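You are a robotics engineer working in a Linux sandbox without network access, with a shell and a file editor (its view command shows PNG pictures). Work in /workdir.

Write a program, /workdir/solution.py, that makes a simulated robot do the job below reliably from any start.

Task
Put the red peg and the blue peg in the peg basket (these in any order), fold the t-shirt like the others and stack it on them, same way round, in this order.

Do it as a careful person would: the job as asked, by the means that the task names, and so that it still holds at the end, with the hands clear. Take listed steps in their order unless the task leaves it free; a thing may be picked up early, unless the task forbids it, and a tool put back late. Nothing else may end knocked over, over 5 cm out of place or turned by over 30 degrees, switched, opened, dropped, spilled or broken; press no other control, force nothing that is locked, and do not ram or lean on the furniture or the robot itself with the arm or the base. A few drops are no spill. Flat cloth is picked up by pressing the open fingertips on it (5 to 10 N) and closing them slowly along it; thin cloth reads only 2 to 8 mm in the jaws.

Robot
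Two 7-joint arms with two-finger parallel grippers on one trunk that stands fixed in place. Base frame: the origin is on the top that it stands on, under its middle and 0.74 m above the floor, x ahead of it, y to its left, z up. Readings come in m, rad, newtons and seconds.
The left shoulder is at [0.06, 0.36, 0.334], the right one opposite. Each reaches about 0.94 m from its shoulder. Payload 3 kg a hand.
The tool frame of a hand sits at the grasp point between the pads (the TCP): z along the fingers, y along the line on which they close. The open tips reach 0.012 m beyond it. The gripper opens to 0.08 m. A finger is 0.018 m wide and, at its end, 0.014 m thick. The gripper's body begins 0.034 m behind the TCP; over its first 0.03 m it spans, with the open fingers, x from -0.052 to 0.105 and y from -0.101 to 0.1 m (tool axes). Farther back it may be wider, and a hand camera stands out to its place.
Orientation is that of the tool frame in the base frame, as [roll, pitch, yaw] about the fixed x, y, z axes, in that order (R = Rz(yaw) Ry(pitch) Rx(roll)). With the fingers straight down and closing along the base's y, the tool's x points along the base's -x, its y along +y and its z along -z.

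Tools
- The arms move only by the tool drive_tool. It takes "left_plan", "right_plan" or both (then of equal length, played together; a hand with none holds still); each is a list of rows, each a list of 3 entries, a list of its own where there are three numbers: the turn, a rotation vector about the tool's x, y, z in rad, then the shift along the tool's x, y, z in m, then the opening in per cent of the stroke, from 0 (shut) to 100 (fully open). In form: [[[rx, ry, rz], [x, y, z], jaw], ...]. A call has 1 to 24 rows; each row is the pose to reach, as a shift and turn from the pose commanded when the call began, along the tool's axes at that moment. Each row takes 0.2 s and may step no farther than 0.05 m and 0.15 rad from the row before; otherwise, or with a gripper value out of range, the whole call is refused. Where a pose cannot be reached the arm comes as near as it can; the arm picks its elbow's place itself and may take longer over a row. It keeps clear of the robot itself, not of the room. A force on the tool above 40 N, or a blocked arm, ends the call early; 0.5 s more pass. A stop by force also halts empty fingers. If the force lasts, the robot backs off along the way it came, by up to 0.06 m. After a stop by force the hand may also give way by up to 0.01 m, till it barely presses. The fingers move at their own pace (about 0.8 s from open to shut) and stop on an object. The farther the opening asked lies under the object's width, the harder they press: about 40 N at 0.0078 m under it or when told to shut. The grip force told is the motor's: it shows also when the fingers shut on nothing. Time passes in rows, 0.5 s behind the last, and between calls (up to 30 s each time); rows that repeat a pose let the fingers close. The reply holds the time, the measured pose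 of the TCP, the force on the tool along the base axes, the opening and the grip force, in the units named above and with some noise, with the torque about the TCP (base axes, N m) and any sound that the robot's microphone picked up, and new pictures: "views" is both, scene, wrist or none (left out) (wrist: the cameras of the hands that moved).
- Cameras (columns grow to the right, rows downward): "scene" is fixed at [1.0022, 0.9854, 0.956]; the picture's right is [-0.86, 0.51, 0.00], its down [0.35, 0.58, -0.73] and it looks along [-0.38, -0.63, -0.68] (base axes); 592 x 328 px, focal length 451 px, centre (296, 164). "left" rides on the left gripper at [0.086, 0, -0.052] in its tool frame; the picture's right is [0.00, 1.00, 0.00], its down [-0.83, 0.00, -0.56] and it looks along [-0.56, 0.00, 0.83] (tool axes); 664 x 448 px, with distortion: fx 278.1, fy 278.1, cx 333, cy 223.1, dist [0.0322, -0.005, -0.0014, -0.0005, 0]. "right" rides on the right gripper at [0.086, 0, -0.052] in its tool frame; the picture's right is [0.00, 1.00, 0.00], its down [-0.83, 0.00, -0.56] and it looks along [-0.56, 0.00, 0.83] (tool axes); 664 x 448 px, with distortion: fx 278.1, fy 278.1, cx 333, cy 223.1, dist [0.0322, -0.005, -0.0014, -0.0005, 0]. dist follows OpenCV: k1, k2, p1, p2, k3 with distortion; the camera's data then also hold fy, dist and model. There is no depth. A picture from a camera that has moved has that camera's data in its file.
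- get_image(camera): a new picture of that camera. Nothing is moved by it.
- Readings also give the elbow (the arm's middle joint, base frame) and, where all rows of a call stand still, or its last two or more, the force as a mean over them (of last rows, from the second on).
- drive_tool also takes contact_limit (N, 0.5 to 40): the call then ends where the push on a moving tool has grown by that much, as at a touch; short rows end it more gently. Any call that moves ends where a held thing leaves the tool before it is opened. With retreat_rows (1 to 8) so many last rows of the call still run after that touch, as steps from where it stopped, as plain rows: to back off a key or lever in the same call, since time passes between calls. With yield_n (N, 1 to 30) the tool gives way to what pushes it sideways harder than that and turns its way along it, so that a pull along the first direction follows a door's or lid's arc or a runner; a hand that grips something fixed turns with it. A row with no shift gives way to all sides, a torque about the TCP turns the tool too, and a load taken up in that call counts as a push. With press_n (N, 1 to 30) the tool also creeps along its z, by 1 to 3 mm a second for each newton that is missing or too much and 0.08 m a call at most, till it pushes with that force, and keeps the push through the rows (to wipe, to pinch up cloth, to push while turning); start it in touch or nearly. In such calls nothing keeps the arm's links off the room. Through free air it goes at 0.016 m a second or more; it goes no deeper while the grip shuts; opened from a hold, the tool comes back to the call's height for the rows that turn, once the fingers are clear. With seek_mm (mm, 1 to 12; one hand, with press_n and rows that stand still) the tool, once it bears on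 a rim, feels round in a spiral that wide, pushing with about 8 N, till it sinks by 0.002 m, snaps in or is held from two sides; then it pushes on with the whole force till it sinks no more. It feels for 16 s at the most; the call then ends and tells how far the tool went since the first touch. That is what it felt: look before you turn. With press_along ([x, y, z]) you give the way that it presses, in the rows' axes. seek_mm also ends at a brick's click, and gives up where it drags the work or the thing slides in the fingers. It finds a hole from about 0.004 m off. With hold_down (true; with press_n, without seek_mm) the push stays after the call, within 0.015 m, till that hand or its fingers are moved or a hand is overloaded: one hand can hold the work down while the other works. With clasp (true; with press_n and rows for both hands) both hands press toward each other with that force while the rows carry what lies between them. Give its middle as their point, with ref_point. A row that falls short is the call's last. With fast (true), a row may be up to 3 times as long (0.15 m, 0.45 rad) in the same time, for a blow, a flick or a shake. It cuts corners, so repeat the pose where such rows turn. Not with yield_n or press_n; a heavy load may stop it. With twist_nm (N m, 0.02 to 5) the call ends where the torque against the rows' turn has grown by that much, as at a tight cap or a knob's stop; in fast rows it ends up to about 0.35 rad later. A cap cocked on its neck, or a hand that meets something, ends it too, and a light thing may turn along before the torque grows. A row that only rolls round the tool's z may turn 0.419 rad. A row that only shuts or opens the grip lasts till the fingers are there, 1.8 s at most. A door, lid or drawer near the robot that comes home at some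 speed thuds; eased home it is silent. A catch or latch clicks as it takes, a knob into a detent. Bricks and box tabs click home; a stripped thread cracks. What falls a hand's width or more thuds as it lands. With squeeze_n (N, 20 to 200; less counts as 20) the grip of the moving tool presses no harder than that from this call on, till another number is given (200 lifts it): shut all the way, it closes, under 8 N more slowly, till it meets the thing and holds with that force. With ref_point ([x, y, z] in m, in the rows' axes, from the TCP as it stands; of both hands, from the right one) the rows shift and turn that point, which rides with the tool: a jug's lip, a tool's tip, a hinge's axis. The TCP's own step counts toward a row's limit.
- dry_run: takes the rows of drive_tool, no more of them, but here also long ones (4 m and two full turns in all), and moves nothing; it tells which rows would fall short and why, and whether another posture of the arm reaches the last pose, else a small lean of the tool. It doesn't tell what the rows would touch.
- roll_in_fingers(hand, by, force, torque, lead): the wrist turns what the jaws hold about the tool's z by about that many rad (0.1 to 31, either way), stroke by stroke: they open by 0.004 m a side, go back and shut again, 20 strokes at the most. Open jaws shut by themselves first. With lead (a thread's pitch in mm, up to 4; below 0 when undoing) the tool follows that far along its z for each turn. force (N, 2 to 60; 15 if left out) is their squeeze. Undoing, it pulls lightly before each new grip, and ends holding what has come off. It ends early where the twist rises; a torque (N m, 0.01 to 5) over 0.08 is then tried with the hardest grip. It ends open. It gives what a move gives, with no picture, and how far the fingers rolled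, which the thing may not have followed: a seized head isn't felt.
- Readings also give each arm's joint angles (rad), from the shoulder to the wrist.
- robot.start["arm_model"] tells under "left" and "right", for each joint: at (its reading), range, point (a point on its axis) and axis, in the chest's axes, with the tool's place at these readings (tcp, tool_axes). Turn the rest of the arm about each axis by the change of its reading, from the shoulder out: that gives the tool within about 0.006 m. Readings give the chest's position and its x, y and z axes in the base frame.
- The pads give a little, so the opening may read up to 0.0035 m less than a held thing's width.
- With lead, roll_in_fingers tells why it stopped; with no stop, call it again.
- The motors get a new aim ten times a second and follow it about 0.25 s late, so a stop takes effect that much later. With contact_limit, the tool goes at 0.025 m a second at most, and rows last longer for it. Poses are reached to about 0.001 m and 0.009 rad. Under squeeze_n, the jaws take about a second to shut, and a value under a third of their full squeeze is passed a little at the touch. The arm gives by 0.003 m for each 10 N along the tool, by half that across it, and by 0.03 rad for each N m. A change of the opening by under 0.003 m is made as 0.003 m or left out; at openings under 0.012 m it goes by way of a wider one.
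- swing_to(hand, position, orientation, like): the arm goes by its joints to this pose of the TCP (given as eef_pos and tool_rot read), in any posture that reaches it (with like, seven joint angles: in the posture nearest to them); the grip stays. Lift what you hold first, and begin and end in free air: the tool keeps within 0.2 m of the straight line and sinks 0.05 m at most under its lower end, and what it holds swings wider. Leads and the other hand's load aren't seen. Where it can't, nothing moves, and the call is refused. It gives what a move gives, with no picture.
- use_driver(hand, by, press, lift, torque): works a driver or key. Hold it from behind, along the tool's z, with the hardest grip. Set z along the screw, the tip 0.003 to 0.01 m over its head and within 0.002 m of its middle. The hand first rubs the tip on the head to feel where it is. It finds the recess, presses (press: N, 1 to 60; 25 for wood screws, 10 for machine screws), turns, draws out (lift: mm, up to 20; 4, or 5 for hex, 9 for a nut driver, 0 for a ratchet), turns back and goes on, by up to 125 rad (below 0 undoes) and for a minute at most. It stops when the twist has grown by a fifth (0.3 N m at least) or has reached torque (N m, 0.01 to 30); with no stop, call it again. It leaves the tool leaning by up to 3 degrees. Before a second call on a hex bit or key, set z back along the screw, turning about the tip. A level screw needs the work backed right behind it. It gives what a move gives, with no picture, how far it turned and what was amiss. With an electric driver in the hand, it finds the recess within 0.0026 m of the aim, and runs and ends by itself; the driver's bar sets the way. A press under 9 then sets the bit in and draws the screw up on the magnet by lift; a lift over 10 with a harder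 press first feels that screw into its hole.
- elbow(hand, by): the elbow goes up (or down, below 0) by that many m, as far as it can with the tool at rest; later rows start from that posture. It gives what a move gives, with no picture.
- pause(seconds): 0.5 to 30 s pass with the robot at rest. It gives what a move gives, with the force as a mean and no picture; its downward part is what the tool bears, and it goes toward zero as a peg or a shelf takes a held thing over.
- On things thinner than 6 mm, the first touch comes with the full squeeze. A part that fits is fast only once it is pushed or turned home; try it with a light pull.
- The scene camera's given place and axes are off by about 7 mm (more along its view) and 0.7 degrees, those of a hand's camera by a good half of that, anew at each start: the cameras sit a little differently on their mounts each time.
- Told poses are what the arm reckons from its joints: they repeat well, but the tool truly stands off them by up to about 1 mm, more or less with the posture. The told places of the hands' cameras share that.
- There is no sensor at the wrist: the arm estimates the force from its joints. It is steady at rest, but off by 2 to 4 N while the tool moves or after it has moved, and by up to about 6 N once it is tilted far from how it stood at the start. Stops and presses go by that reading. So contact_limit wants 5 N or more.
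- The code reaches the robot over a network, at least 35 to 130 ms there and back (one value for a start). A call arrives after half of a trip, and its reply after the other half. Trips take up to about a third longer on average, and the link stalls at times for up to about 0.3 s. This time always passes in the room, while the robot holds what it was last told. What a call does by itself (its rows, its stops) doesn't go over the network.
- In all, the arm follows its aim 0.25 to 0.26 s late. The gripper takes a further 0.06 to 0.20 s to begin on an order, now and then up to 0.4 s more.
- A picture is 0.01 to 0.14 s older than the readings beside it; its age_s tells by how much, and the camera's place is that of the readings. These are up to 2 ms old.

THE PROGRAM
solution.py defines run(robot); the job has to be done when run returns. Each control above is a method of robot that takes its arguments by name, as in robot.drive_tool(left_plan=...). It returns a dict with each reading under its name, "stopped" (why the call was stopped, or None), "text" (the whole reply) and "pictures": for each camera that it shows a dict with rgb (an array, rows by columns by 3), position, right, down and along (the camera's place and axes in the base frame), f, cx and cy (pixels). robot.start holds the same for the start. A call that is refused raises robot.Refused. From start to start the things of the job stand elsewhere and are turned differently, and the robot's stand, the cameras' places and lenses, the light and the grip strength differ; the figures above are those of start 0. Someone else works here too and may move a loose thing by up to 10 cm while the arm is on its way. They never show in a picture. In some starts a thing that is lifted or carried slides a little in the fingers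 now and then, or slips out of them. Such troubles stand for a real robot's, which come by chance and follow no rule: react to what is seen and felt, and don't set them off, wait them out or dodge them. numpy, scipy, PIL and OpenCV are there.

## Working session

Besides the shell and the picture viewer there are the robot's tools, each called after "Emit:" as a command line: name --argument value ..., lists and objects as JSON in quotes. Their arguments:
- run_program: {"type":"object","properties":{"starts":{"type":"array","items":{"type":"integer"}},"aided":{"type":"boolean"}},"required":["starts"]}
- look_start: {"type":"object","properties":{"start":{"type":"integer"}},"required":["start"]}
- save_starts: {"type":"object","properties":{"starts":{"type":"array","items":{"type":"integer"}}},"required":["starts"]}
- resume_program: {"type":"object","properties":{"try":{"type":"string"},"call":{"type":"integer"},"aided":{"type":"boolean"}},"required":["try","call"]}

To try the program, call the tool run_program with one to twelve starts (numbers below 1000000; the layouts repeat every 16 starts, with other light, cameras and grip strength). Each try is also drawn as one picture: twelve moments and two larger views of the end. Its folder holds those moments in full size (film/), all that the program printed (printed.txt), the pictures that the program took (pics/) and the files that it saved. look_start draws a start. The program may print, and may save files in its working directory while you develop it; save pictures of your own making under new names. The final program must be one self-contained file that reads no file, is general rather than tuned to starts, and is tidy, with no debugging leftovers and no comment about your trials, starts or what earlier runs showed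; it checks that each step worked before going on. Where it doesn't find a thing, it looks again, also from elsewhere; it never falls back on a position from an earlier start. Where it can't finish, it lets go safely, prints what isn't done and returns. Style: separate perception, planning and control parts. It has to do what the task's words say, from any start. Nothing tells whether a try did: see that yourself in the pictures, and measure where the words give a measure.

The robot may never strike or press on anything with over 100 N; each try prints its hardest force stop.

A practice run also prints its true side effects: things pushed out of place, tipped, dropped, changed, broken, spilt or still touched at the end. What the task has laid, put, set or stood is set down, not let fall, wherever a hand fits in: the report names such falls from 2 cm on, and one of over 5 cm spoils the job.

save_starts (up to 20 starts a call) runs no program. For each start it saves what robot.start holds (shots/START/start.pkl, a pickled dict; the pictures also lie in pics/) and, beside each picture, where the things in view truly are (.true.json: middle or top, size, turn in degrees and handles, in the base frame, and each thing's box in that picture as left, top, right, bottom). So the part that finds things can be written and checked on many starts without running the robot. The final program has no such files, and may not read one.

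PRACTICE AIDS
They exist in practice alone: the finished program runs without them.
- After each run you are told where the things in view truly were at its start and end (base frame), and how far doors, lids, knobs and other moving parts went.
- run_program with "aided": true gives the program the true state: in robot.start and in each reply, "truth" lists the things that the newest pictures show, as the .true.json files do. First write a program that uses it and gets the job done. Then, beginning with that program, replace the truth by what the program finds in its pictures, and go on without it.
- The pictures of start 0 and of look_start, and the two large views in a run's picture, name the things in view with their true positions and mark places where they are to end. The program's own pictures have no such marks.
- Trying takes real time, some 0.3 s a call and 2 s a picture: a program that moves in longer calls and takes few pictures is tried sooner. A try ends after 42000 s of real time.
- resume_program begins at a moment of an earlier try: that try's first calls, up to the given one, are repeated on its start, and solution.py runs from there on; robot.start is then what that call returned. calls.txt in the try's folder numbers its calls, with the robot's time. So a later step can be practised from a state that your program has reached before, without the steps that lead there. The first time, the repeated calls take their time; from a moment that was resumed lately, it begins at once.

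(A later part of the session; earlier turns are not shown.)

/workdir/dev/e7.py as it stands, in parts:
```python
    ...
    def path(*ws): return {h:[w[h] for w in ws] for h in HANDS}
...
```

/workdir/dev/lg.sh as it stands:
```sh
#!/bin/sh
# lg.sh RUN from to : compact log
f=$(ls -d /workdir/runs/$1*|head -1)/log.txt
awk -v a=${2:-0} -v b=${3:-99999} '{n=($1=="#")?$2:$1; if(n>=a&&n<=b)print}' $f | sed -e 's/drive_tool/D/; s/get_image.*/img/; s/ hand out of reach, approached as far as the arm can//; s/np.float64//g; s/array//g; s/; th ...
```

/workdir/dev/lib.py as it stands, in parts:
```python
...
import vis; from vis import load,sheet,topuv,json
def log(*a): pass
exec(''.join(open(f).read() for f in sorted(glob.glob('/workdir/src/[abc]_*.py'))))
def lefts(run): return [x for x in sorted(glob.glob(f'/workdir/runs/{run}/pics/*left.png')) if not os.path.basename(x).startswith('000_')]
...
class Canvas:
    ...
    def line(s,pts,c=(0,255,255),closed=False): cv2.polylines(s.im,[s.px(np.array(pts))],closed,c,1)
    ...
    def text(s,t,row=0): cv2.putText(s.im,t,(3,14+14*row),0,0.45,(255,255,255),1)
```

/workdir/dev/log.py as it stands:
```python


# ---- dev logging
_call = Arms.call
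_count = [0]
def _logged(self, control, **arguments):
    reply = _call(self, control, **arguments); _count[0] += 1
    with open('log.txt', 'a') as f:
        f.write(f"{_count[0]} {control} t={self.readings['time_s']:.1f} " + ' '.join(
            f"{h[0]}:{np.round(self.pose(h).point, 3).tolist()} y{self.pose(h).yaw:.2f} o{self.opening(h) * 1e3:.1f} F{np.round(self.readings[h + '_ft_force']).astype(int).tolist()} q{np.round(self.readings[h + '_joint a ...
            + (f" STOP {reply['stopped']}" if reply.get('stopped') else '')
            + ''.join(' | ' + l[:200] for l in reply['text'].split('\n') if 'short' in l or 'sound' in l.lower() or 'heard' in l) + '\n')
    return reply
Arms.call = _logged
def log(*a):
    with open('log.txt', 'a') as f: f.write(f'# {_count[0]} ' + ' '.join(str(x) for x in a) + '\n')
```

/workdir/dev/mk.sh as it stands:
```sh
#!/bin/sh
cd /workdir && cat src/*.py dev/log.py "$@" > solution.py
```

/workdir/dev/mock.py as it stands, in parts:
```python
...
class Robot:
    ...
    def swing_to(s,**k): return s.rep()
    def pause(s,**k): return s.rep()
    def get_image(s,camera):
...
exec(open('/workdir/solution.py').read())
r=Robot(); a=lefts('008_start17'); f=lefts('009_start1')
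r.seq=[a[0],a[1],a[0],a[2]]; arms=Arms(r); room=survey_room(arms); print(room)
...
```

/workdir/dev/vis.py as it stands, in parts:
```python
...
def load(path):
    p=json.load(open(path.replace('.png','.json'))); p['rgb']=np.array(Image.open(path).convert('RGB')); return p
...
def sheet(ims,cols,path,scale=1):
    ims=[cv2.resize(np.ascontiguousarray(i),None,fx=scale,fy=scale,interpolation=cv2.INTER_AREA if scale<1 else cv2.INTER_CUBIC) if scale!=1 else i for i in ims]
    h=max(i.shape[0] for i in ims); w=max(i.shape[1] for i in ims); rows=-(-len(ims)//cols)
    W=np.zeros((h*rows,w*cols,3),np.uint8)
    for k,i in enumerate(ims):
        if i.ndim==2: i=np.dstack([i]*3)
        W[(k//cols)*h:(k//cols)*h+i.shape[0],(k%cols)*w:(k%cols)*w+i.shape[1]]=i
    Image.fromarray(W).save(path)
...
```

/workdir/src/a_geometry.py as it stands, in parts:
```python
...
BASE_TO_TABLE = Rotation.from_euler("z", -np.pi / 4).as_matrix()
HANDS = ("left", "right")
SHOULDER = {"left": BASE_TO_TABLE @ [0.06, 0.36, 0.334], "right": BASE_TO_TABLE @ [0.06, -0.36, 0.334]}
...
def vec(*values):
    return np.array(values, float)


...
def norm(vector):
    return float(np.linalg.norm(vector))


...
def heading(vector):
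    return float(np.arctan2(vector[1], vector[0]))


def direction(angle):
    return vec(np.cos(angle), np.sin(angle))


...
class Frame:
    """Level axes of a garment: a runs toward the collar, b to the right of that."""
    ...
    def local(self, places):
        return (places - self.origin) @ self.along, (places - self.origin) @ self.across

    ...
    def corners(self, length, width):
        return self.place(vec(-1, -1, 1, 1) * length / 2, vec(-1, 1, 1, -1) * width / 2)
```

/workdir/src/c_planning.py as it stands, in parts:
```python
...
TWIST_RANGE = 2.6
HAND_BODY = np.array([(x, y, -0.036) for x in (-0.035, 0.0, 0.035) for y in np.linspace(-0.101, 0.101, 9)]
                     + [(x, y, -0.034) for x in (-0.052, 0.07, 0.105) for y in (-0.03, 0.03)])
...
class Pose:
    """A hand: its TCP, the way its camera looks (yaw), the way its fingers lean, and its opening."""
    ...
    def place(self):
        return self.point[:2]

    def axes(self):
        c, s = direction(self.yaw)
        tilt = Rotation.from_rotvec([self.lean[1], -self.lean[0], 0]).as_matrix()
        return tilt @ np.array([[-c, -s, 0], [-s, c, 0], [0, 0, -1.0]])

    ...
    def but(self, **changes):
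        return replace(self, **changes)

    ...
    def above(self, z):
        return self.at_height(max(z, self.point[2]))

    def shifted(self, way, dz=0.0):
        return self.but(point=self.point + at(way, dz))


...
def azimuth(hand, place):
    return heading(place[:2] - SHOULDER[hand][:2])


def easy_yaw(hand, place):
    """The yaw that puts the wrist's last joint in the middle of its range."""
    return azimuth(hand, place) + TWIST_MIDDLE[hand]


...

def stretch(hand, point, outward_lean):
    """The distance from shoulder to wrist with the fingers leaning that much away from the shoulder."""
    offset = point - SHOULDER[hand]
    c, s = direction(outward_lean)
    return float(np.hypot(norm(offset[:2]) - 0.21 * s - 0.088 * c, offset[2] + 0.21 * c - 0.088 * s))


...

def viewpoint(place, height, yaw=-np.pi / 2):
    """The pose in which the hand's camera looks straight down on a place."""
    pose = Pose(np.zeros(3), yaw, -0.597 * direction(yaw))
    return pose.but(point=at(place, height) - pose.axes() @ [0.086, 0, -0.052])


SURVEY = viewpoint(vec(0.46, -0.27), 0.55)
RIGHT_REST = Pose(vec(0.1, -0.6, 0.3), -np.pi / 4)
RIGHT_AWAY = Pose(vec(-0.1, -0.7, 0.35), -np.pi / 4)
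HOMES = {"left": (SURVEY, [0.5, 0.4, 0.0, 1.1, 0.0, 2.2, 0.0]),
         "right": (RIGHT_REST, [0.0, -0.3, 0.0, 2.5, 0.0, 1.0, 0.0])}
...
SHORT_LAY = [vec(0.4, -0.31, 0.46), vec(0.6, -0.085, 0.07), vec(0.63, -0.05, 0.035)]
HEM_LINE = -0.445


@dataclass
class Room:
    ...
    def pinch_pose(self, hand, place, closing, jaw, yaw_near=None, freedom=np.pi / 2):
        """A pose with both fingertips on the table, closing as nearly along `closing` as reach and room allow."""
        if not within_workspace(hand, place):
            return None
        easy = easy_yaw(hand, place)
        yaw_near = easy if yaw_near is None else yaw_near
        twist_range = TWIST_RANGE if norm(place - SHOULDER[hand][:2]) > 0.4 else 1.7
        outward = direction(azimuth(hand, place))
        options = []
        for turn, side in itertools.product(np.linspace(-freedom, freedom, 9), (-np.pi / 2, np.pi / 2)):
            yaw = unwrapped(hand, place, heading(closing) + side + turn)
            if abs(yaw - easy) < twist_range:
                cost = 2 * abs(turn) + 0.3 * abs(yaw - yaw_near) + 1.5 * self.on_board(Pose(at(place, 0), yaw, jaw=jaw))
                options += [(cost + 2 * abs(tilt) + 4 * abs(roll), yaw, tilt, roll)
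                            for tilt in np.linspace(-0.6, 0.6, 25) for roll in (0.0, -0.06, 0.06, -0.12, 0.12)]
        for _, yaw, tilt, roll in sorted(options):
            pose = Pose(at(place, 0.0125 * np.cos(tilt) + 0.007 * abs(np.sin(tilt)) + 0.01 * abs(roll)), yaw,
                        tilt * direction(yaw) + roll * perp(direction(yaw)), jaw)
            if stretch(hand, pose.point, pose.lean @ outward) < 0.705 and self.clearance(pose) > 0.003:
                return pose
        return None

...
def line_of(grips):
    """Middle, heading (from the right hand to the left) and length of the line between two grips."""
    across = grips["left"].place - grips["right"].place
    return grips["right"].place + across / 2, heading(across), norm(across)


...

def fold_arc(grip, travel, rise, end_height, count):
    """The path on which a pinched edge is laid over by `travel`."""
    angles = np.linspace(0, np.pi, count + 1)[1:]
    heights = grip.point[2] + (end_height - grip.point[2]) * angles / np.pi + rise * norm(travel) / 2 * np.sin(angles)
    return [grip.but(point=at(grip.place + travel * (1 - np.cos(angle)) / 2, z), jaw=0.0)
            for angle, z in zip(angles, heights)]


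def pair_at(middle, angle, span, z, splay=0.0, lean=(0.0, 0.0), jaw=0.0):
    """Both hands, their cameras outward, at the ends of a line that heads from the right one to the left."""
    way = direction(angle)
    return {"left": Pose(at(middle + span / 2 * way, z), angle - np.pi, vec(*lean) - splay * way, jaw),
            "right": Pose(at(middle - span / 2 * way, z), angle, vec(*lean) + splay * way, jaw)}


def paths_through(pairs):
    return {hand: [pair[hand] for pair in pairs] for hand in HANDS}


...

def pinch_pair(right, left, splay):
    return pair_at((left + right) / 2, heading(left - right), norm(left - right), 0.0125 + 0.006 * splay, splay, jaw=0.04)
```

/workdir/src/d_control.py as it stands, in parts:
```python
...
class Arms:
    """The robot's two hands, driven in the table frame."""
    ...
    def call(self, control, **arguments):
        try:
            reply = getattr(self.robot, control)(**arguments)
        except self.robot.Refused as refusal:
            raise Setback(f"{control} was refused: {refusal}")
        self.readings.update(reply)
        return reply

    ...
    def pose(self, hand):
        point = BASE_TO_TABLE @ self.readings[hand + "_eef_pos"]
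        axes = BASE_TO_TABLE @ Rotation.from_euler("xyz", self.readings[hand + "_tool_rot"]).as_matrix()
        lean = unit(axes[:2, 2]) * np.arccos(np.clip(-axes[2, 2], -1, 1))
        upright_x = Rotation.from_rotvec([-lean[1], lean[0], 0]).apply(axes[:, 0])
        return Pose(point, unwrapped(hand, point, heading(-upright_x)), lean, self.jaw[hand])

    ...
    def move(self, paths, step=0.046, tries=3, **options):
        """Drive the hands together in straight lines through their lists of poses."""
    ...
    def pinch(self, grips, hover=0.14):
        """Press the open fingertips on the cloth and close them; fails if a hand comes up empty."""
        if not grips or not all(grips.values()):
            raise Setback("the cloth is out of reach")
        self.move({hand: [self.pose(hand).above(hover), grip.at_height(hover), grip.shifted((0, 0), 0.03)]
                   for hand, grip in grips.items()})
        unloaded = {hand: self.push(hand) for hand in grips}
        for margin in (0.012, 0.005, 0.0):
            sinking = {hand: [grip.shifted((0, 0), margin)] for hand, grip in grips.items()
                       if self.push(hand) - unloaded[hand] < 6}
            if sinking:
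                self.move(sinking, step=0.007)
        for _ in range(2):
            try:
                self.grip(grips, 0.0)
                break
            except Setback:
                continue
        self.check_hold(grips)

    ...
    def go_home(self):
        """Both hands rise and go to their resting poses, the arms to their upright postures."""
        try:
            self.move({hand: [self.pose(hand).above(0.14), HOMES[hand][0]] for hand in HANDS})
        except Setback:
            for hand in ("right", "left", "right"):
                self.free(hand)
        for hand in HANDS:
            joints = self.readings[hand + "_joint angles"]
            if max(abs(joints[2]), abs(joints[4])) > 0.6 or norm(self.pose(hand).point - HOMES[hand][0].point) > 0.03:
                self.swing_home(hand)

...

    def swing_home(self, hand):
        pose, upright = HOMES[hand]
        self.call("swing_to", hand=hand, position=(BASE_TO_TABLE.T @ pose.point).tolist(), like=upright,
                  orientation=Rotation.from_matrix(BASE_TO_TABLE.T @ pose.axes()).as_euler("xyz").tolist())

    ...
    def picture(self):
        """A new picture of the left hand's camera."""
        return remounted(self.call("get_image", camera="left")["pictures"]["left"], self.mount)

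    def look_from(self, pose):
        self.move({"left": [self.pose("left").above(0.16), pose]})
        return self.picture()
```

View /workdir/view/a.png

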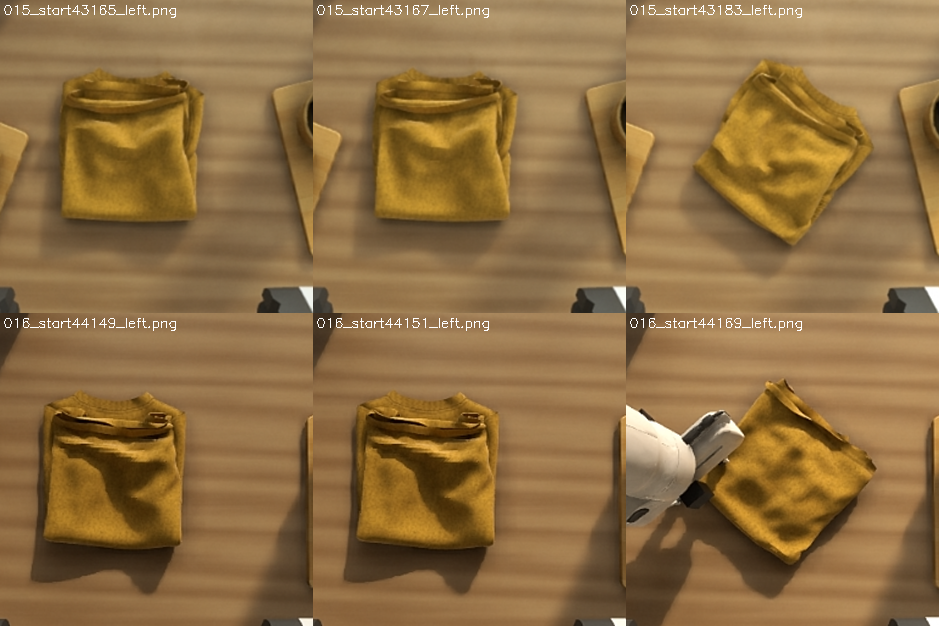

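```bash
cd /workdir && sed -i 's/^def log(\*a): pass/from PIL import Image\ndef log(*a): pass/' dev/lib.py && cat > dev/stk.py <<'E'
exec(open('/workdir/dev/lib.py').read())
# stk.py RUN... : last survey picture with a shirt, scene pictures, top views of the pile
out=[]
for r in sys.argv[1:]:
  for d in sorted(glob.glob('/workdir/runs/%s*'%r)):
    d=os.path.basename(d); row=[]
    for f in sorted(glob.glob(f'/workdir/runs/{d}/pics/*.png'))[1:]:
        if 'scene' in f: row.append(cv2.resize(np.array(Image.open(f).convert('RGB'))[20:190,170:370],None,fx=1.6,fy=1.6)); continue
        if 'left' not in f: continue
        p=load(f); e=BASE_TO_TABLE@p['position']
        if abs(e[0]-0.46)<0.02: c=Canvas(p,box=(-0.1,0.72,-0.45,0.0),res=0.0026,z=0.03); c.text(d+os.path.basename(f)[:3]); row.append(c.im)
        elif e[0]<0.25 and e[2]>0.3 and row: c=Canvas(p,box=(e[0]-0.2,e[0]+0.16,e[1]-0.18,e[1]+0.19),res=0.0011,z=0.06); row.append(c.im)
        elif e[2]<0.3: row.append(cv2.resize(p['rgb'][:330,130:530],None,fx=0.8,fy=0.8))
    out+=row[-int(os.environ.get('N',8)):]
sheet(out,4,'/workdir/view/a.png')
E
python dev/stk.py 020 021
```

```text
(no output)
```

View /workdir/view/a.png

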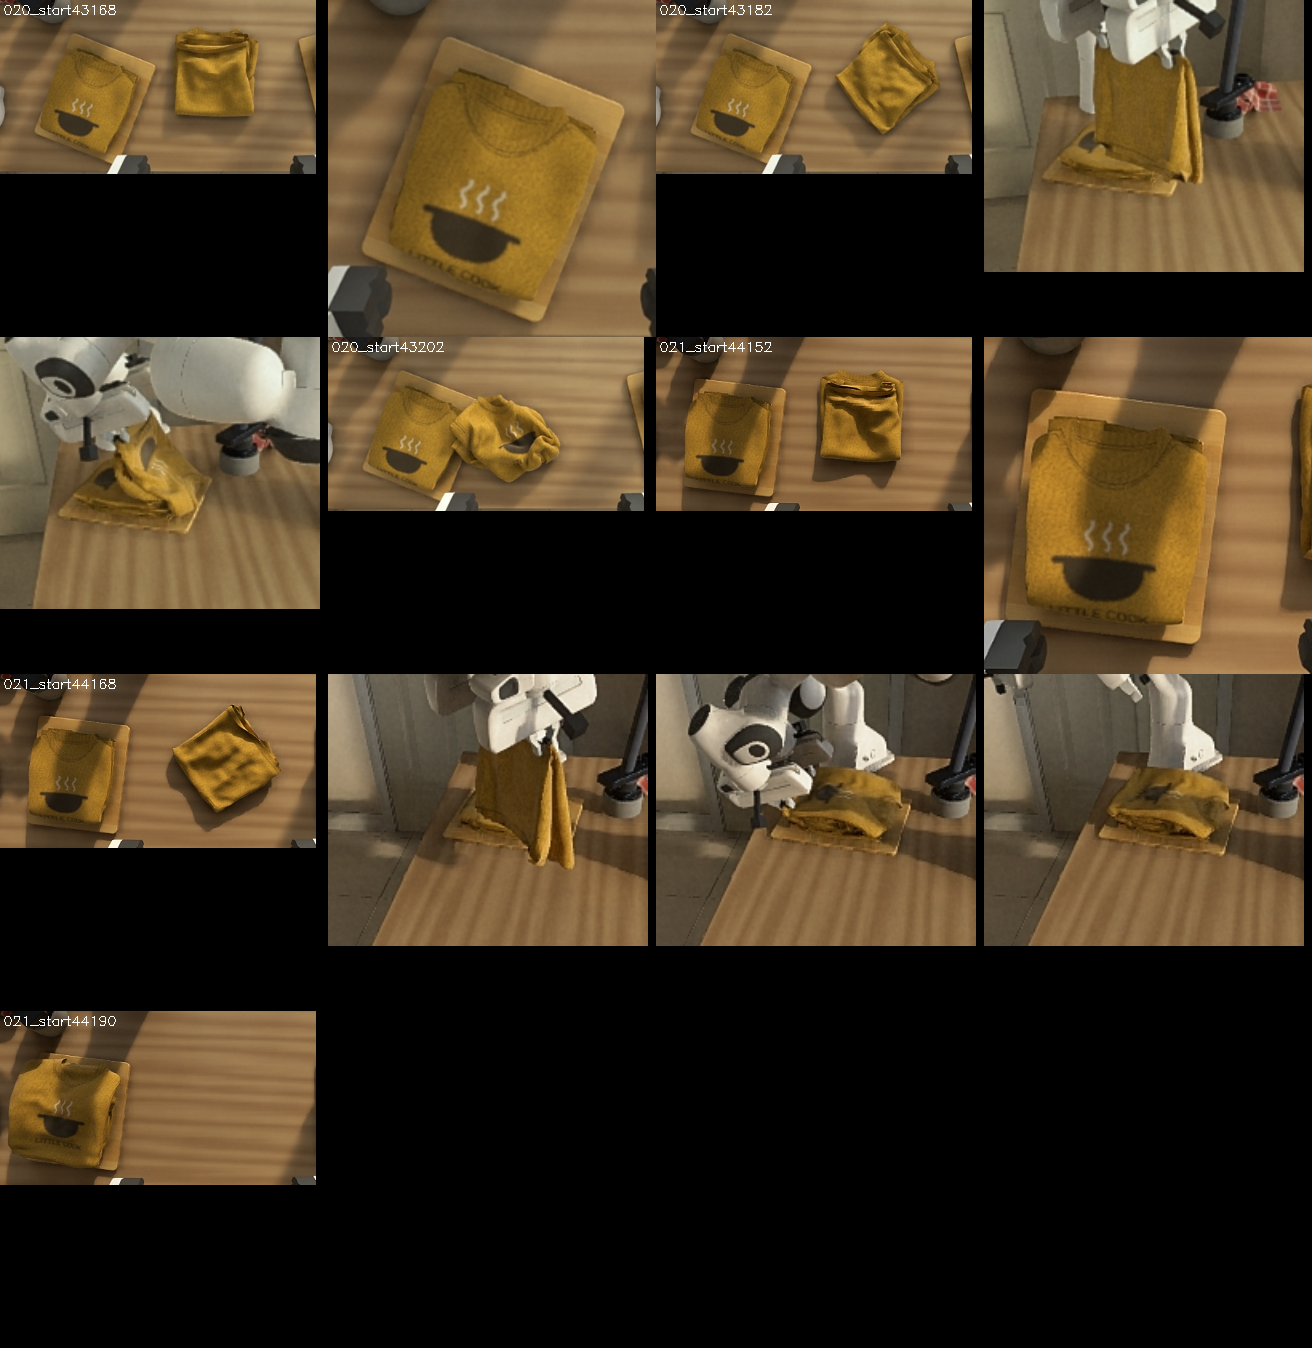

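```bash
cd /workdir && python - <<'E'
exec(open('/workdir/dev/lib.py').read())
im=np.array(Image.open('runs/021_start44/film.png').convert('RGB')); print(im.shape)
out=[]
for f in lefts('021_start44')[-3:]:
    p=load(f); print((BASE_TO_TABLE@p['position']).round(2))
    c=Canvas(p,box=(-0.1,0.28,-0.45,-0.07),res=0.0009,z=0.065); pile=Frame(vec(0.08352,-0.26228),1.46014); c.line(pile.corners(0.244,0.215),closed=True); out.append(c.im)
out.append(cv2.resize(np.array(Image.open(sorted(glob.glob('runs/021_start44/pics/*scene.png'))[-1]).convert('RGB'))[60:150,215:335],None,fx=4,fy=4,interpolation=cv2.INTER_CUBIC))
sheet(out,4,'view/a.png')
T=lambda p:(np.array(pile.local((BASE_TO_TABLE@p)[:2])).round(3),p[2])
for p in ([0.242,-0.137,0.062],[0.132,-0.167,0.013],[0.286,-0.015,0.053],[0.277,-0.062,0.066],[0.14,-0.153,0.061],[0.18,-0.016,0.039],[0.247,-0.127,0.041],[0.242,-0.119,0.02]): print(T(np.array(p)))
E
```

```text
(1000, 1280, 3)
[ 0.46 -0.27  0.55]
[ 0.5  -0.12  0.6 ]
[ 0.3  -0.3   0.58]
(array([-0.007, -0.009]), np.float64(0.062))
(array([ 0.039, -0.113]), np.float64(0.013))
(array([0.061, 0.102]), np.float64(0.053))
(array([0.03 , 0.066]), np.float64(0.066))
(array([ 0.045, -0.098]), np.float64(0.061))
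(array([0.127, 0.019]), np.float64(0.039))
(array([-0.002,  0.002]), np.float64(0.041))
(array([0.007, 0.003]), np.float64(0.02))
```

View /workdir/view/a.png

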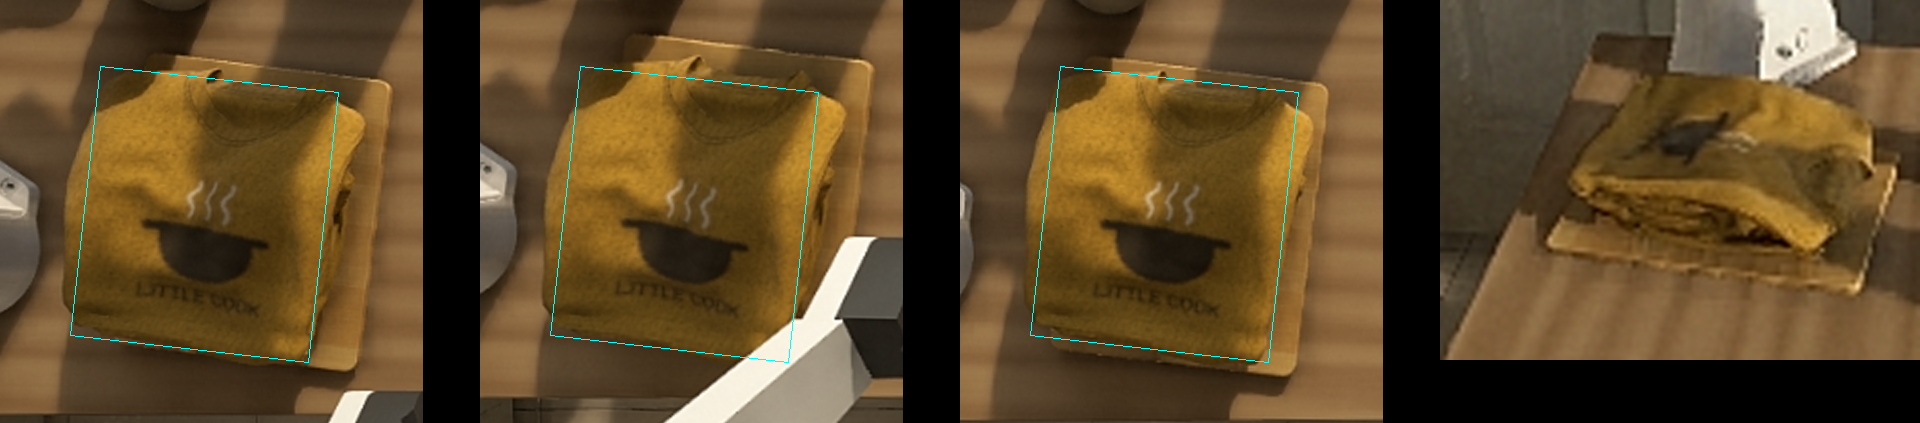

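```bash
cd /workdir && python - <<'E'
exec(open('/workdir/dev/lib.py').read())
out=[]
for d,n in (('013_start43','151'),('013_start44','136'),('013_start35','136')):
    p=load(f'runs/{d}/pics/{n}_left.png'); c=Canvas(p,box=(0.3,0.6,-0.48,0.04),res=0.0009,z=0.012); out.append(c.im)
for f in ('runs/013_start43/film/09_248s.png',):
    out.append(cv2.resize(np.array(Image.open(f).convert('RGB'))[120:280,200:440],None,fx=2,fy=2,interpolation=cv2.INTER_CUBIC))
sheet(out,4,'view/a.png')
E
grep "edges\|side " runs/013_start44/log.txt runs/013_start35/log.txt | cut -d: -f2- | cut -c1-120 | uniq
```

```text
# 89 edges [[-0.17, 0.17], [-0.173, 0.169], [-0.216, 0.203]]
# 89 side 1 left [0.326 0.208] -1.55 [ 0.  -0.1] [-0.169 -0.004]
# 89 side 1 right [0.024 0.167] 0.02 [0.25 0.01] [-0.089 -0.002]
# 98 edges [[-0.17, 0.08], [-0.173, 0.103], [-0.216, 0.108]]
# 98 side -1 left [ 0.325 -0.22 ] -1.93 [-0.05 -0.14] [0.191 0.004]
# 98 side -1 right [ 0.024 -0.167] 1.59 [-0.06 -0.  ] [0.094 0.002]
# 108 edges [[-0.114, 0.08], [-0.113, 0.099], [-0.113, 0.106]]
# 89 edges [[-0.168, 0.17], [-0.175, 0.167], [-0.203, 0.201]]
# 89 side 1 left [0.326 0.203] -1.46 [ 0.08 -0.19] [-0.158  0.003]
# 89 side 1 right [0.024 0.167] -0.02 [ 0.3  -0.01] [-0.088  0.002]
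# 98 edges [[-0.168, 0.084], [-0.171, 0.103], [-0.197, 0.107]]
# 98 side -1 left [ 0.326 -0.194] -1.59 [ 0. -0.] [ 0.141 -0.003]
# 98 side -1 right [ 0.024 -0.169] 1.55 [0. 0.] [ 0.099 -0.002]
# 108 edges [[-0.108, 0.081], [-0.117, 0.096], [-0.117, 0.101]]
```

View /workdir/view/a.png

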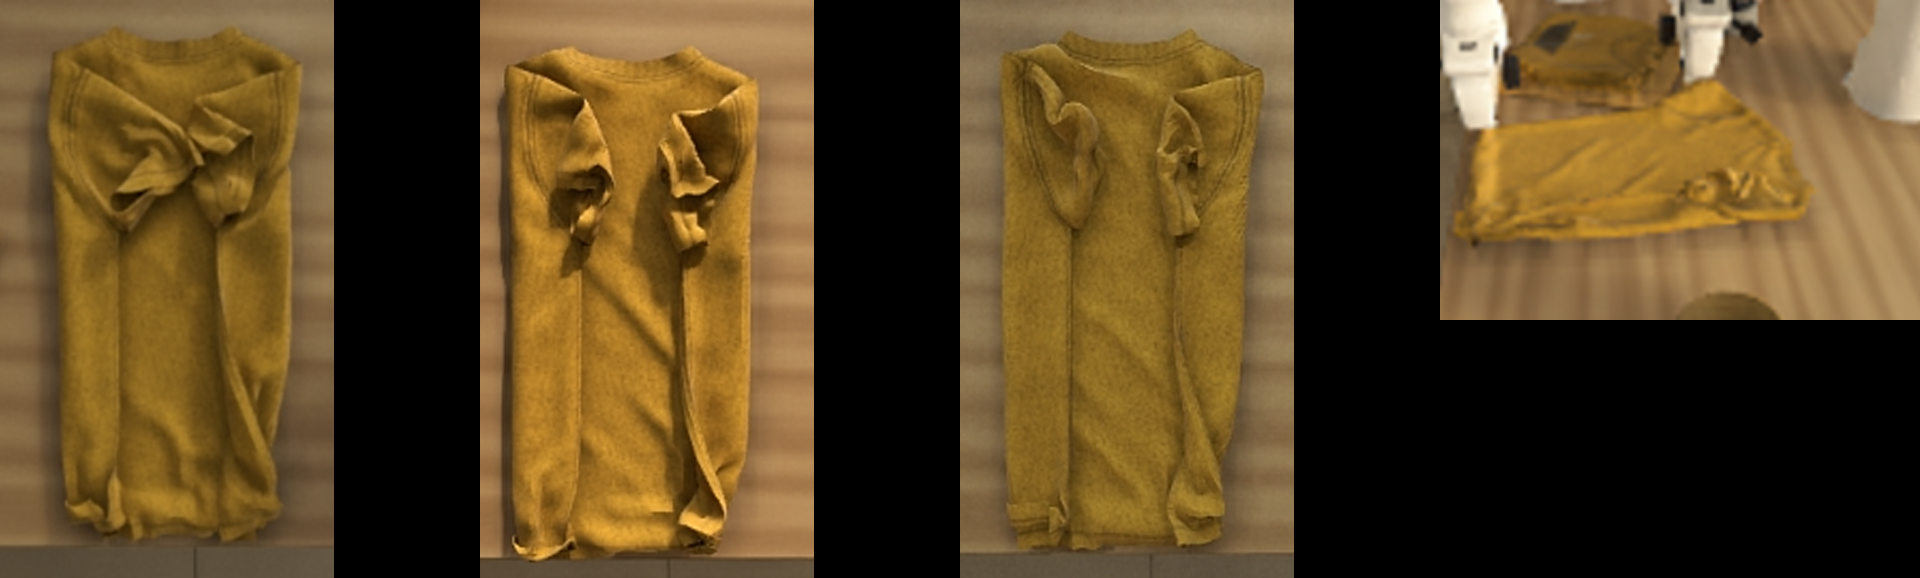

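```bash
cd /workdir
python - <<'E'
p='src/c_planning.py'; s=open(p).read()
s=s.replace('''RIGHT_REST = Pose(vec(0.1, -0.6, 0.3), -np.pi / 4)
RIGHT_AWAY = Pose(vec(-0.1, -0.7, 0.35), -np.pi / 4)
''','''RIGHT_REST = Pose(vec(0.03, -0.66, 0.3), -np.pi / 4)
''')
a=s.index('def pinch_pair'); b=s.index('def fold_arc') if s.index('def fold_arc')>a else len(s)
s=s[:a]+'''def pinch_pair(right, left, along, splay):
    """Grips at the edge of a thick layer, leaning so that the outer fingers reach the table."""
    return pair_at((left + right) / 2, heading(left - right), norm(left - right), 0.015 + 0.006 * splay, splay,
                   0.13 * along, 0.04)


def way_to_pile(pile, grips, along):
    """The legs on which two hands lift the bundle by its fold, turn it, and lay it on the pile collar first."""
    middle, angle, span = line_of(grips)
    level = pile.angle - np.pi / 2
    cramped = 0.24 - norm(pile.place(-0.05, -span / 2) - SHOULDER["right"][:2])
    aside = -np.clip(0.3 + 3.5 * cramped, 0.35, 0.65) * pile.across

    def over(a, b, z, turn=0.0, left_back=1.0):
        pair = pair_at(pile.place(a, b), level + turn, span, z, lean=aside + 0.4 * pile.along)
        return dict(pair, left=pair["left"].but(lean=aside + 0.4 * left_back * pile.along))

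    return [[pair_at(middle + 0.02 * along, angle - 0.1, span, 0.08, SPLAY),
             pair_at(middle + 0.06 * along, 1.7, span, 0.2, SPLAY), pair_at(vec(0.44, -0.21), 1.3, span, 0.32, SPLAY / 2)],
            [pair_at(vec(0.33, -0.19), 0.7, span, 0.34, lean=aside / 3), over(0.09, 0.1, 0.34, 0.15, 0.0)],
            [over(0.115, 0.0, 0.33, left_back=0.0), over(0.115, 0.0, 0.295, left_back=0.0)],
            [over(0.02, 0.0, 0.2, left_back=0.5), over(-0.07, 0.0, 0.11), over(-0.114, 0.0, 0.073)]]


'''
s=s.replace('''HEM_LINE = -0.445
''','''HEM_LINE = -0.445
ASKEW, SPLAY = -0.95, 0.25
''')
open(p,'w').write(s)
p='src/d_control.py'; s=open(p).read()
s=s.replace('''    def swing_home(self, hand):''','''    def raise_elbows(self):
        """Bring back up an elbow that has drifted sideways, with the hand at rest."""
        for hand in HANDS:
            if abs(self.readings[hand + "_joint angles"][2]) > 0.6:
                with contextlib.suppress(Setback):
                    self.call("elbow", hand=hand, by=0.2)

    def swing_home(self, hand):''')
s=s.replace('''        self.move({"left": [self.pose("left").above(0.16), pose]})
        return self.picture()''','''        with contextlib.suppress(Crowded):
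            self.move({"left": [self.pose("left").above(0.16), pose]}, tries=1)
        return self.picture()''')
s=s.replace("for margin in (0.012, 0.005, 0.0):","for margin in (0.012, 0.007, 0.003, 0.0):")
open(p,'w').write(s)
E
cat > dev/r4.py <<'E'
def mast_gap(arms):
    out = []
    for h in HANDS:
        p = arms.pose(h); pts = [SHOULDER[h][:2], (BASE_TO_TABLE @ arms.readings[h + '_elbow'])[:2], (p.point - 0.21 * p.axes()[:, 2])[:2]]
        arm = min(norm(a + (b - a) * t) for a, b in zip(pts, pts[1:]) for t in np.linspace(0, 1, 20))
        out.append((round(arm, 2), round(np.linalg.norm((p.point + HAND_BODY @ p.axes().T)[:, :2], axis=1).min(), 3)))
    return out
def run(robot):
    arms = Arms(robot); arms.go_home()
    relay = vec(0.42, -0.275); along = direction(ASKEW + np.pi / 2); angle = ASKEW + np.pi + 0.06; span = 0.16
    for u, v, deg in ((0.036, -0.26, 63), (0.12, -0.27, 67), (0.06, -0.24, 105), (0.12, -0.28, 103), (0.1, -0.24, 80), (0.04, -0.28, 88), (0.08, -0.26, 84), (0.12, -0.24, 65)):
        pile = Frame(vec(u, v), np.radians(deg)); grips = pair_at(relay, angle, span, 0.022, SPLAY, 0.13 * along)
        worst = [9, 9, 9, 9]; notes = []
        try:
            arms.move(paths_through([pair_at(relay, 1.0, 0.3, 0.2, SPLAY), pair_at(relay, angle - 0.25, span + 0.06, 0.1, SPLAY), pair_at(relay, angle, span, 0.06, SPLAY), grips]))
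            for leg in way_to_pile(pile, grips, along):
                q = [arms.readings[h + '_joint angles'][2] for h in HANDS]; arms.raise_elbows(); q2 = [arms.readings[h + '_joint angles'][2] for h in HANDS]
                notes.append('/'.join(f'{a:.1f}' + (f'>{b:.1f}' if a != b else '') for a, b in zip(q, q2)))
                arms.move(paths_through(leg), step=0.032)
                if 'short' in arms.readings['text']: notes.append('SHORT')
                worst = np.minimum(worst, np.ravel(mast_gap(arms)))
            notes.append('end ' + str([np.round(arms.readings[h + '_joint angles'], 1)[:4].tolist() for h in HANDS]))
            arms.move({h: [arms.pose(h).shifted(0.05 * pile.across - 0.05 * pile.along, 0.12)] for h in HANDS})
        except Setback as s: notes.append('FAIL ' + str(s)[:70])
        print(u, v, deg, 'mast', np.array(worst).tolist(), ' '.join(notes).replace(', ', ','))
        arms.go_home()
E
sh dev/mk.sh dev/r4.py
```

```text
(no output)
```

Emit:
resume_program --try "010_start10" --call 7

```text
start 10: the program ran to its end; ended at 231 s after 71 calls; force stops 0; side effects: none; picture: runs/022_start10/film.png
truly, at the start (base frame, m): red peg middle [0.763, 0.289, 0.018], turned 29.0 degrees; peg basket top [0.708, 0.425, 0.015], turned -146.0 degrees; blue peg middle [0.813, 0.323, 0.018], turned 38.0 degrees; yellow t-shirt middle [0.446, 0.119, 0.035], its own corners (two of the hem, then the upper outer ends) [[0.5, 0.059, 0.002], [0.434, 0.1, 0.001], [0.504, 0.201, 0.001], [0.438, 0.025, 0.003]], the middle of its top edge [0.419, 0.221, 0.002], 17% lying open; peg basket middle [0.708, 0.425, 0.033], turned -146.0 degrees
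truly, at the end (base frame, m): red peg middle [0.763, 0.289, 0.018], turned 29.0 degrees; peg basket top [0.708, 0.425, 0.015], turned -146.0 degrees; blue peg middle [0.813, 0.323, 0.018], turned 38.0 degrees; yellow t-shirt middle [0.521, 0.681, 0.034], its own corners (two of the hem, then the upper outer ends) [[0.563, 0.746, 0.002], [0.538, 0.69, 0.031], [0.459, 0.706, 0.001], [0.588, 0.682, 0.005]], the middle of its top edge [0.432, 0.657, 0.002], 15% lying open
truly, parts that move: second window handle turns from 0 (shut) to 90 (open) degrees: 0 at the start, 0 to 0 on the way, 0 at the end
0.036 -0.26 63 mast [0.28, 0.218, 0.24, 0.076] -0.1/0.3 0.1/0.2 -0.0/0.1 0.1/0.3 FAIL a hand fell short of its goal
0.12 -0.27 67 mast [0.3, 0.265, 0.24, 0.094] -0.0/0.3 0.1/0.2 -0.0/0.2 0.1/0.3 end [[0.4,1.1,0.7,1.3],[0.4,-0.1,0.0,3.0]]
0.06 -0.24 105 mast [0.36, 0.378, 0.31, 0.401] -0.1/0.3 0.0/0.3 FAIL stopped in row 13 (left hand): the arm was blocked (upper arm on somet
0.12 -0.28 103 mast [0.26, 0.141, 0.26, 0.105] -0.5/0.2 -0.0/0.1 -0.1/0.1 0.1/0.1 end [[0.2,0.8,0.6,1.8],[0.5,0.2,-0.1,2.7]]
0.1 -0.24 80 mast [0.28, 0.198, 0.22, 0.053] -0.1/0.1 0.0/-0.0 -0.1/0.0 0.0/0.1 end [[0.5,0.8,0.5,1.7],[0.4,-0.0,0.0,3.0]]
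0.04 -0.28 88 mast [0.26, 0.134, 0.25, 0.084] -0.4/0.3 -0.0/0.2 -0.1/0.1 0.0/0.2 end [[0.7,0.8,0.2,1.5],[0.3,0.0,-0.1,2.9]]
0.08 -0.26 84 mast [0.28, 0.172, 0.23, 0.061] -0.6>-0.5/0.2 -0.1/0.1 -0.2/0.1 -0.1/0.2 end [[0.5,0.9,0.5,1.6],[0.4,-0.0,-0.1,2.9]]
0.12 -0.24 65 mast [0.31, 0.254, 0.22, 0.063] -0.4/0.2 -0.1/0.0 -0.2/0.1 -0.1/0.2 end [[0.3,1.1,0.9,1.5],[-0.4,-0.2,1.0,3.0]]
```

```bash
cd /workdir && grep -n "STOP\|short" runs/022_start10/log.txt | cut -d: -f1 | tr '\n' ' '; dev/lg.sh 022 4 8 380; dev/lg.sh 022 20 26 420
```

```text
7 8 9 10 11 26 66 4 D t=33.5 l:[0.461,-0.132,0.32] y-1.84 o0.0 F[0,-1,1] q[0.3,-0.6,0.1,2.7,0.1,0.9,-0.8] r:[0.418,-0.287,0.319] y1.29 o0.0 F[-1,1,-1] q[0.6,0.2,0.2,1.8,0.1,1.1,-1.3]
5 D t=37.9 l:[0.242,-0.251,0.339] y-3.47 o0.0 F[2,0,2] q[0.7,-0.1,-0.0,2.1,0.5,1.4,-2.1] r:[0.09,-0.202,0.339] y-0.31 o0.0 F[1,0,3] q[0.6,-0.5,0.1,2.6,0.6,1.5,0.0]
6 D t=40.5 l:[0.159,-0.195,0.296] y-3.61 o0.0 F[2,1,2] q[0.8,-0.2,0.1,2.4,0.6,1.2,-2.2] r:[0.017,-0.121,0.295] y-0.48 o0.0 F[-1,-2,1] q[0.7,-0.8,0.3,2.9,0.9,1.4,0.3]
7 D t=43.9 l:[0.107,-0.299,0.177] y-3.61 o0.0 F[1,2,4] q[0.2,0.6,0.9,1.9,0.0,1.2,-1.8] r:[-0.029,-0.212,0.193] y-0.47 o0.0 F[1,-3,1] q[-0.1,-1.0,1.0,3.0,1.1,1.8,-0.4] | right: row 6 (row 6: the arm would meet the robot's body; short by 0.023 m and 0.0 rad)
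8 D t=45.4 l:[0.127,-0.299,0.194] y-3.49 o79.6 F[0,1,4] q[0.1,0.6,0.9,1.9,0.1,1.2,-1.7] r:[-0.029,-0.212,0.193] y-0.47 o79.6 F[1,-3,1] q[-0.1,-1.0,1.0,3.0,1.1,1.8,-0.4] | right: row 2 (row 2: the arm would meet the robot's body; short by 0.027 m and 0.052 rad)
20 D t=78.6 l:[0.149,-0.406,0.072] y-3.55 o0.0 F[3,1,2] q[0.4,1.1,0.7,1.3,-0.4,1.4,-1.6] r:[0.001,-0.344,0.072] y-0.40 o0.0 F[1,1,-1] q[0.4,-0.1,0.0,3.0,0.7,0.7,-0.6]
21 D t=80.1 l:[0.174,-0.471,0.193] y-3.55 o0.0 F[1,2,0] q[0.6,1.2,0.7,0.7,-0.3,1.9,-1.7] r:[0.027,-0.409,0.194] y-0.40 o0.0 F[0,0,0] q[0.2,-0.4,-0.1,2.8,0.3,1.1,-0.4]
22 D t=84.1 l:[0.46,-0.312,0.458] y-1.57 o79.3 F[1,2,1] q[0.3,0.4,0.3,1.1,-0.3,2.2,-0.2] r:[0.031,-0.66,0.3] y-0.79 o79.6 F[-3,3,-1] q[-0.1,-0.3,-0.1,2.5,-0.0,1.0,-0.2]
23 D t=87.4 l:[0.498,-0.161,0.219] y-2.10 o0.0 F[1,2,2] q[0.1,-0.2,0.1,2.7,0.4,0.7,-1.3] r:[0.316,-0.418,0.207] y0.87 o0.0 F[-1,0,0] q[0.4,0.1,0.1,2.3,0.3,0.7,-1.4]
24 D t=91.0 l:[0.368,-0.213,0.022] y-0.89 o0.0 F[1,0,2] q[0.7,0.4,-0.1,2.5,-1.3,0.2,1.7] r:[0.469,-0.336,0.022] y2.25 o0.0 F[-2,0,-1] q[0.4,0.9,0.3,1.5,-0.0,0.8,-2.4]
25 D t=94.6 l:[0.461,-0.133,0.321] y-1.84 o0.0 F[0,0,4] q[0.3,-0.6,0.0,2.7,0.1,0.9,-0.8] r:[0.417,-0.288,0.319] y1.30 o0.0 F[-2,1,-1] q[0.5,0.2,0.3,1.8,0.1,1.1,-1.3]
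26 D t=98.0 l:[0.213,-0.098,0.338] y-2.71 o0.0 F[3,0,3] q[0.8,-0.8,0.1,2.8,0.5,1.1,-1.3] r:[0.065,-0.161,0.34] y0.41 o0.0 F[0,-1,1] q[0.7,-0.5,0.2,2.5,0.4,1.6,-0.4] STOP stopped in row 13 (left hand): the arm was blocked (upper arm on something outside)
```

```bash
cd /workdir && python - <<'E'
p='src/c_planning.py'; s=open(p).read()
a=s.index('def stretch('); b=s.index('def viewpoint')
s=s[:a]+'''def stretch(hand, pose):
    """The distance from shoulder to wrist that a pose asks for."""
    fingers = pose.axes()[:, 2]
    offset = pose.point - 0.21 * fingers - SHOULDER[hand]
    depth = offset @ fingers
    return float(np.hypot(norm(offset - depth * fingers) - 0.088, depth))


def leaned(pose, way, leans, suits):
    """The pose with the first of these further leans that suits, or else with the last."""
    poses = [pose.but(lean=pose.lean + lean * way) for lean in leans]
    return next(filter(suits, poses), poses[-1])


def reaching(hand, point, yaw, jaw=0.0):
    """A pose in the air that leans outward no more than the arm's length asks."""
    middle = easy_yaw(hand, point)
    upright = Pose(point, float(np.clip(yaw, middle - TWIST_RANGE, middle + TWIST_RANGE)), jaw=jaw)
    return leaned(upright, direction(azimuth(hand, point)), np.arange(0, 1.3, 0.02), lambda pose: stretch(hand, pose) <= 0.68)


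def mast_gap(pose):
    return np.linalg.norm((pose.point + HAND_BODY @ pose.axes().T)[:, :2], axis=1).min()


'''+s[b:]
s=s.replace("if stretch(hand, pose.point, pose.lean @ outward) < 0.705 and","if stretch(hand, pose) < 0.705 and").replace("        outward = direction(azimuth(hand, place))\n","")
a=s.index('def way_to_pile')
s=s[:a]+'''def way_to_pile(pile, grips, along):
    """The legs on which two hands lift the bundle by its fold, turn it, and lay it on the pile collar first.

    The pile stands close to the right arm's foot and to the mast, so the hands lean away from these.
    """
    middle, angle, span = line_of(grips)
    level, back = pile.angle - np.pi / 2, 0.4 * pile.along
    last = pair_at(pile.place(FOLD_END, 0), level, span, 0.073, lean=back)["right"]
    aside = leaned(last, -pile.across, np.arange(0.35, 0.76, 0.05), lambda pose: stretch("right", pose) > 0.22).lean - back

    def over(a, z, b=0.0, lean=aside):
        pair, leans = pair_at(pile.place(a, b), level, span, z, lean=lean), np.arange(0, 0.8, 0.05)
        return {"left": leaned(pair["left"], pile.along, leans, lambda pose: stretch("left", pose) > 0.38),
                "right": leaned(pair["right"], pile.along, leans, lambda pose: mast_gap(pose) > 0.065)}

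    return [[pair_at(middle + 0.02 * along, angle - 0.1, span, 0.08, SPLAY),
             pair_at(middle + 0.06 * along, 1.7, span, 0.2, SPLAY), pair_at(vec(0.44, -0.24), 1.3, span, 0.32, SPLAY / 2)],
            [pair_at(vec(0.33, -0.22), 0.7, span, 0.34, lean=aside / 3)],
            [over(0.05, 0.34, 0.1, 0.8 * aside)],
            [over(0.115, 0.33), over(0.115, 0.295)],
            [over(0.02, 0.2), over(-0.07, 0.11, lean=aside + back / 2), over(FOLD_END, 0.073, lean=aside + back)]]


'''
s=s.replace("ASKEW, SPLAY = -0.95, 0.25\n","ASKEW, SPLAY = -0.95, 0.25\nFOLD_END = -0.114\n")
open(p,'w').write(s)
E
sed -i 's/for u, v, deg in .*/for u, v, deg in ((0.036, -0.26, 63), (0.06, -0.24, 105), (0.036, -0.245, 85), (0.12, -0.27, 67), (0.11, -0.24, 103), (0.1, -0.24, 80), (0.04, -0.28, 68), (0.06, -0.27, 90), (0.04, -0.27, 105)):/; s/print(u, v, deg, /print(u, v, deg, [[round(x, 2) for x in (-w[h].lean @ pile.across, w[h].lean @ pile.along)] for w in way_to_pile(pile, grips, along)[3][1:] for h in HANDS], /' dev/r4.py; sed -i 's/\[\[round(x, 2)/[[round(float(x), 2)/' dev/r4.py
sh dev/mk.sh dev/r4.py
```

```text
(no output)
```

Emit:
resume_program --try "010_start10" --call 7

```text
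start 10: the program crashed; ended at 30 s after 3 calls; force stops 0; side effects: none; picture: runs/023_start10/film.png
truly, at the start (base frame, m): red peg middle [0.763, 0.289, 0.018], turned 29.0 degrees; peg basket top [0.708, 0.425, 0.015], turned -146.0 degrees; blue peg middle [0.813, 0.323, 0.018], turned 38.0 degrees; yellow t-shirt middle [0.446, 0.119, 0.035], its own corners (two of the hem, then the upper outer ends) [[0.5, 0.059, 0.002], [0.434, 0.1, 0.001], [0.504, 0.201, 0.001], [0.438, 0.025, 0.003]], the middle of its top edge [0.419, 0.221, 0.002], 17% lying open; peg basket middle [0.708, 0.425, 0.033], turned -146.0 degrees
truly, at the end (base frame, m): red peg middle [0.763, 0.289, 0.018], turned 29.0 degrees; peg basket top [0.708, 0.425, 0.015], turned -146.0 degrees; blue peg middle [0.813, 0.323, 0.018], turned 38.0 degrees; yellow t-shirt middle [0.521, 0.681, 0.034], its own corners (two of the hem, then the upper outer ends) [[0.563, 0.746, 0.002], [0.538, 0.69, 0.031], [0.459, 0.706, 0.001], [0.588, 0.682, 0.005]], the middle of its top edge [0.432, 0.657, 0.002], 15% lying open; peg board middle [0.746, 0.368, 0.005], turned 34.0 degrees; straw bowl stand middle [0.506, 0.136, -0.308], turned 45.0 degrees; peg basket middle [0.708, 0.425, 0.033], turned -146.0 degrees; folded yellow t-shirt middle [0.167, -0.175, 0.041], turned 44.0 degrees; shirt board middle [0.161, -0.173, 0.005], turned 43.0 degrees; folded yellow t-shirt middle [0.159, -0.17, 0.02], turned 41.0 degrees; table ware board middle [0.474, 0.262, -0.325], turned 45.0 degrees; soup tray middle [0.262, 0.021, -0.319], turned 45.0 degrees
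truly, parts that move: second window handle turns from 0 (shut) to 90 (open) degrees: 0 at the start, 0 to 0 on the way, 0 at the end
Traceback (most recent call last):
  File "solution.py", line 1332, in run
    for leg in way_to_pile(pile, grips, along):
               ~~~~~~~~~~~^^^^^^^^^^^^^^^^^^^^
  File "solution.py", line 702, in way_to_pile
    [over(0.05, 0.34, 0.1, 0.8 * aside)],
     ~~~~^^^^^^^^^^^^^^^^^^^^^^^^^^^^^^
  File "solution.py", line 697, in over
    "right": leaned(pair["right"], pile.along, leans, lambda pose: mast_gap(pose) > 0.065)}
             ~~~~~~^^^^^^^^^^^^^^^^^^^^^^^^^^^^^^^^^^^^^^^^^^^^^^^^^^^^^^^^^^^^^^^^^^^^^^^
  File "solution.py", line 485, in leaned
    return next(filter(suits, poses), poses[-1])
  File "solution.py", line 697, in <lambda>
    "right": leaned(pair["right"], pile.along, leans, lambda pose: mast_gap(pose) > 0.065)}
                                                                   ~~~~~~~~^^^^^^
  File "solution.py", line 1320, in mast_gap
    p = arms.pose(h); pts = [SHOULDER[h][:2], (BASE_TO_TABLE @ arms.readings[h + '_elbow'])[:2], (p.point - 0.21 * p.axes()[:, 2])[:2]]
        ^^^^^^^^^
AttributeError: 'Pose' object has no attribute 'pose'
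```

```bash
cd /workdir && sed -i 's/mast_gap(arms)/gaps(arms)/' dev/r4.py && sh dev/mk.sh dev/r4.py && sed -i 's/    def pause(s,\*\*k): return s.rep()/    def pause(s,**k): return s.rep()\n    def elbow(s,**k): return s.rep()/' dev/mock.py && cat > /tmp/m0.py <<'E'
src=open('/workdir/dev/mock.py').read()
exec(src[:src.index("r=Robot()")])
r=Robot(); r.seq=lefts('013_start43')[:1]; run(r)
E
python /tmp/m0.py | cut -c1-110
```

```text
0.036 -0.26 63 [[0.75, 0.0], [0.75, 0.0]] mast [0.23, 0.226, 0.24, 0.069] -0.0/0.1 -0.0/0.1 -0.0/0.1 -0.0/0.1 
0.06 -0.24 105 [[0.35, 0.7], [0.35, 0.5]] mast [0.24, 0.105, 0.21, 0.065] -0.0/0.1 -0.0/0.1 -0.0/0.1 -0.0/0.1 
0.036 -0.245 85 [[0.55, 0.4], [0.55, 0.65]] mast [0.25, 0.145, 0.25, 0.067] -0.0/0.1 -0.0/0.1 -0.0/0.1 -0.0/0.
0.12 -0.27 67 [[0.4, 0.0], [0.4, 0.0]] mast [0.25, 0.267, 0.23, 0.077] -0.0/0.1 -0.0/0.1 -0.0/0.1 -0.0/0.1 -0.
0.11 -0.24 103 [[0.35, 0.65], [0.35, 0.45]] mast [0.26, 0.151, 0.24, 0.068] -0.0/0.1 -0.0/0.1 -0.0/0.1 -0.0/0.
0.1 -0.24 80 [[0.35, 0.3], [0.35, 0.6]] mast [0.25, 0.204, 0.25, 0.066] -0.0/0.1 -0.0/0.1 -0.0/0.1 -0.0/0.1 -0
0.04 -0.28 68 [[0.65, 0.0], [0.65, 0.05]] mast [0.24, 0.218, 0.23, 0.065] -0.0/0.1 -0.0/0.1 -0.0/0.1 -0.0/0.1 
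0.06 -0.27 90 [[0.35, 0.3], [0.35, 0.25]] mast [0.24, 0.143, 0.21, 0.066] -0.0/0.1 -0.0/0.1 -0.0/0.1 -0.0/0.1 
0.04 -0.27 105 [[0.35, 0.5], [0.35, -0.0]] mast [0.22, 0.094, 0.16, 0.086] -0.0/0.1 -0.0/0.1 -0.0/0.1 -0.0/0.1
```

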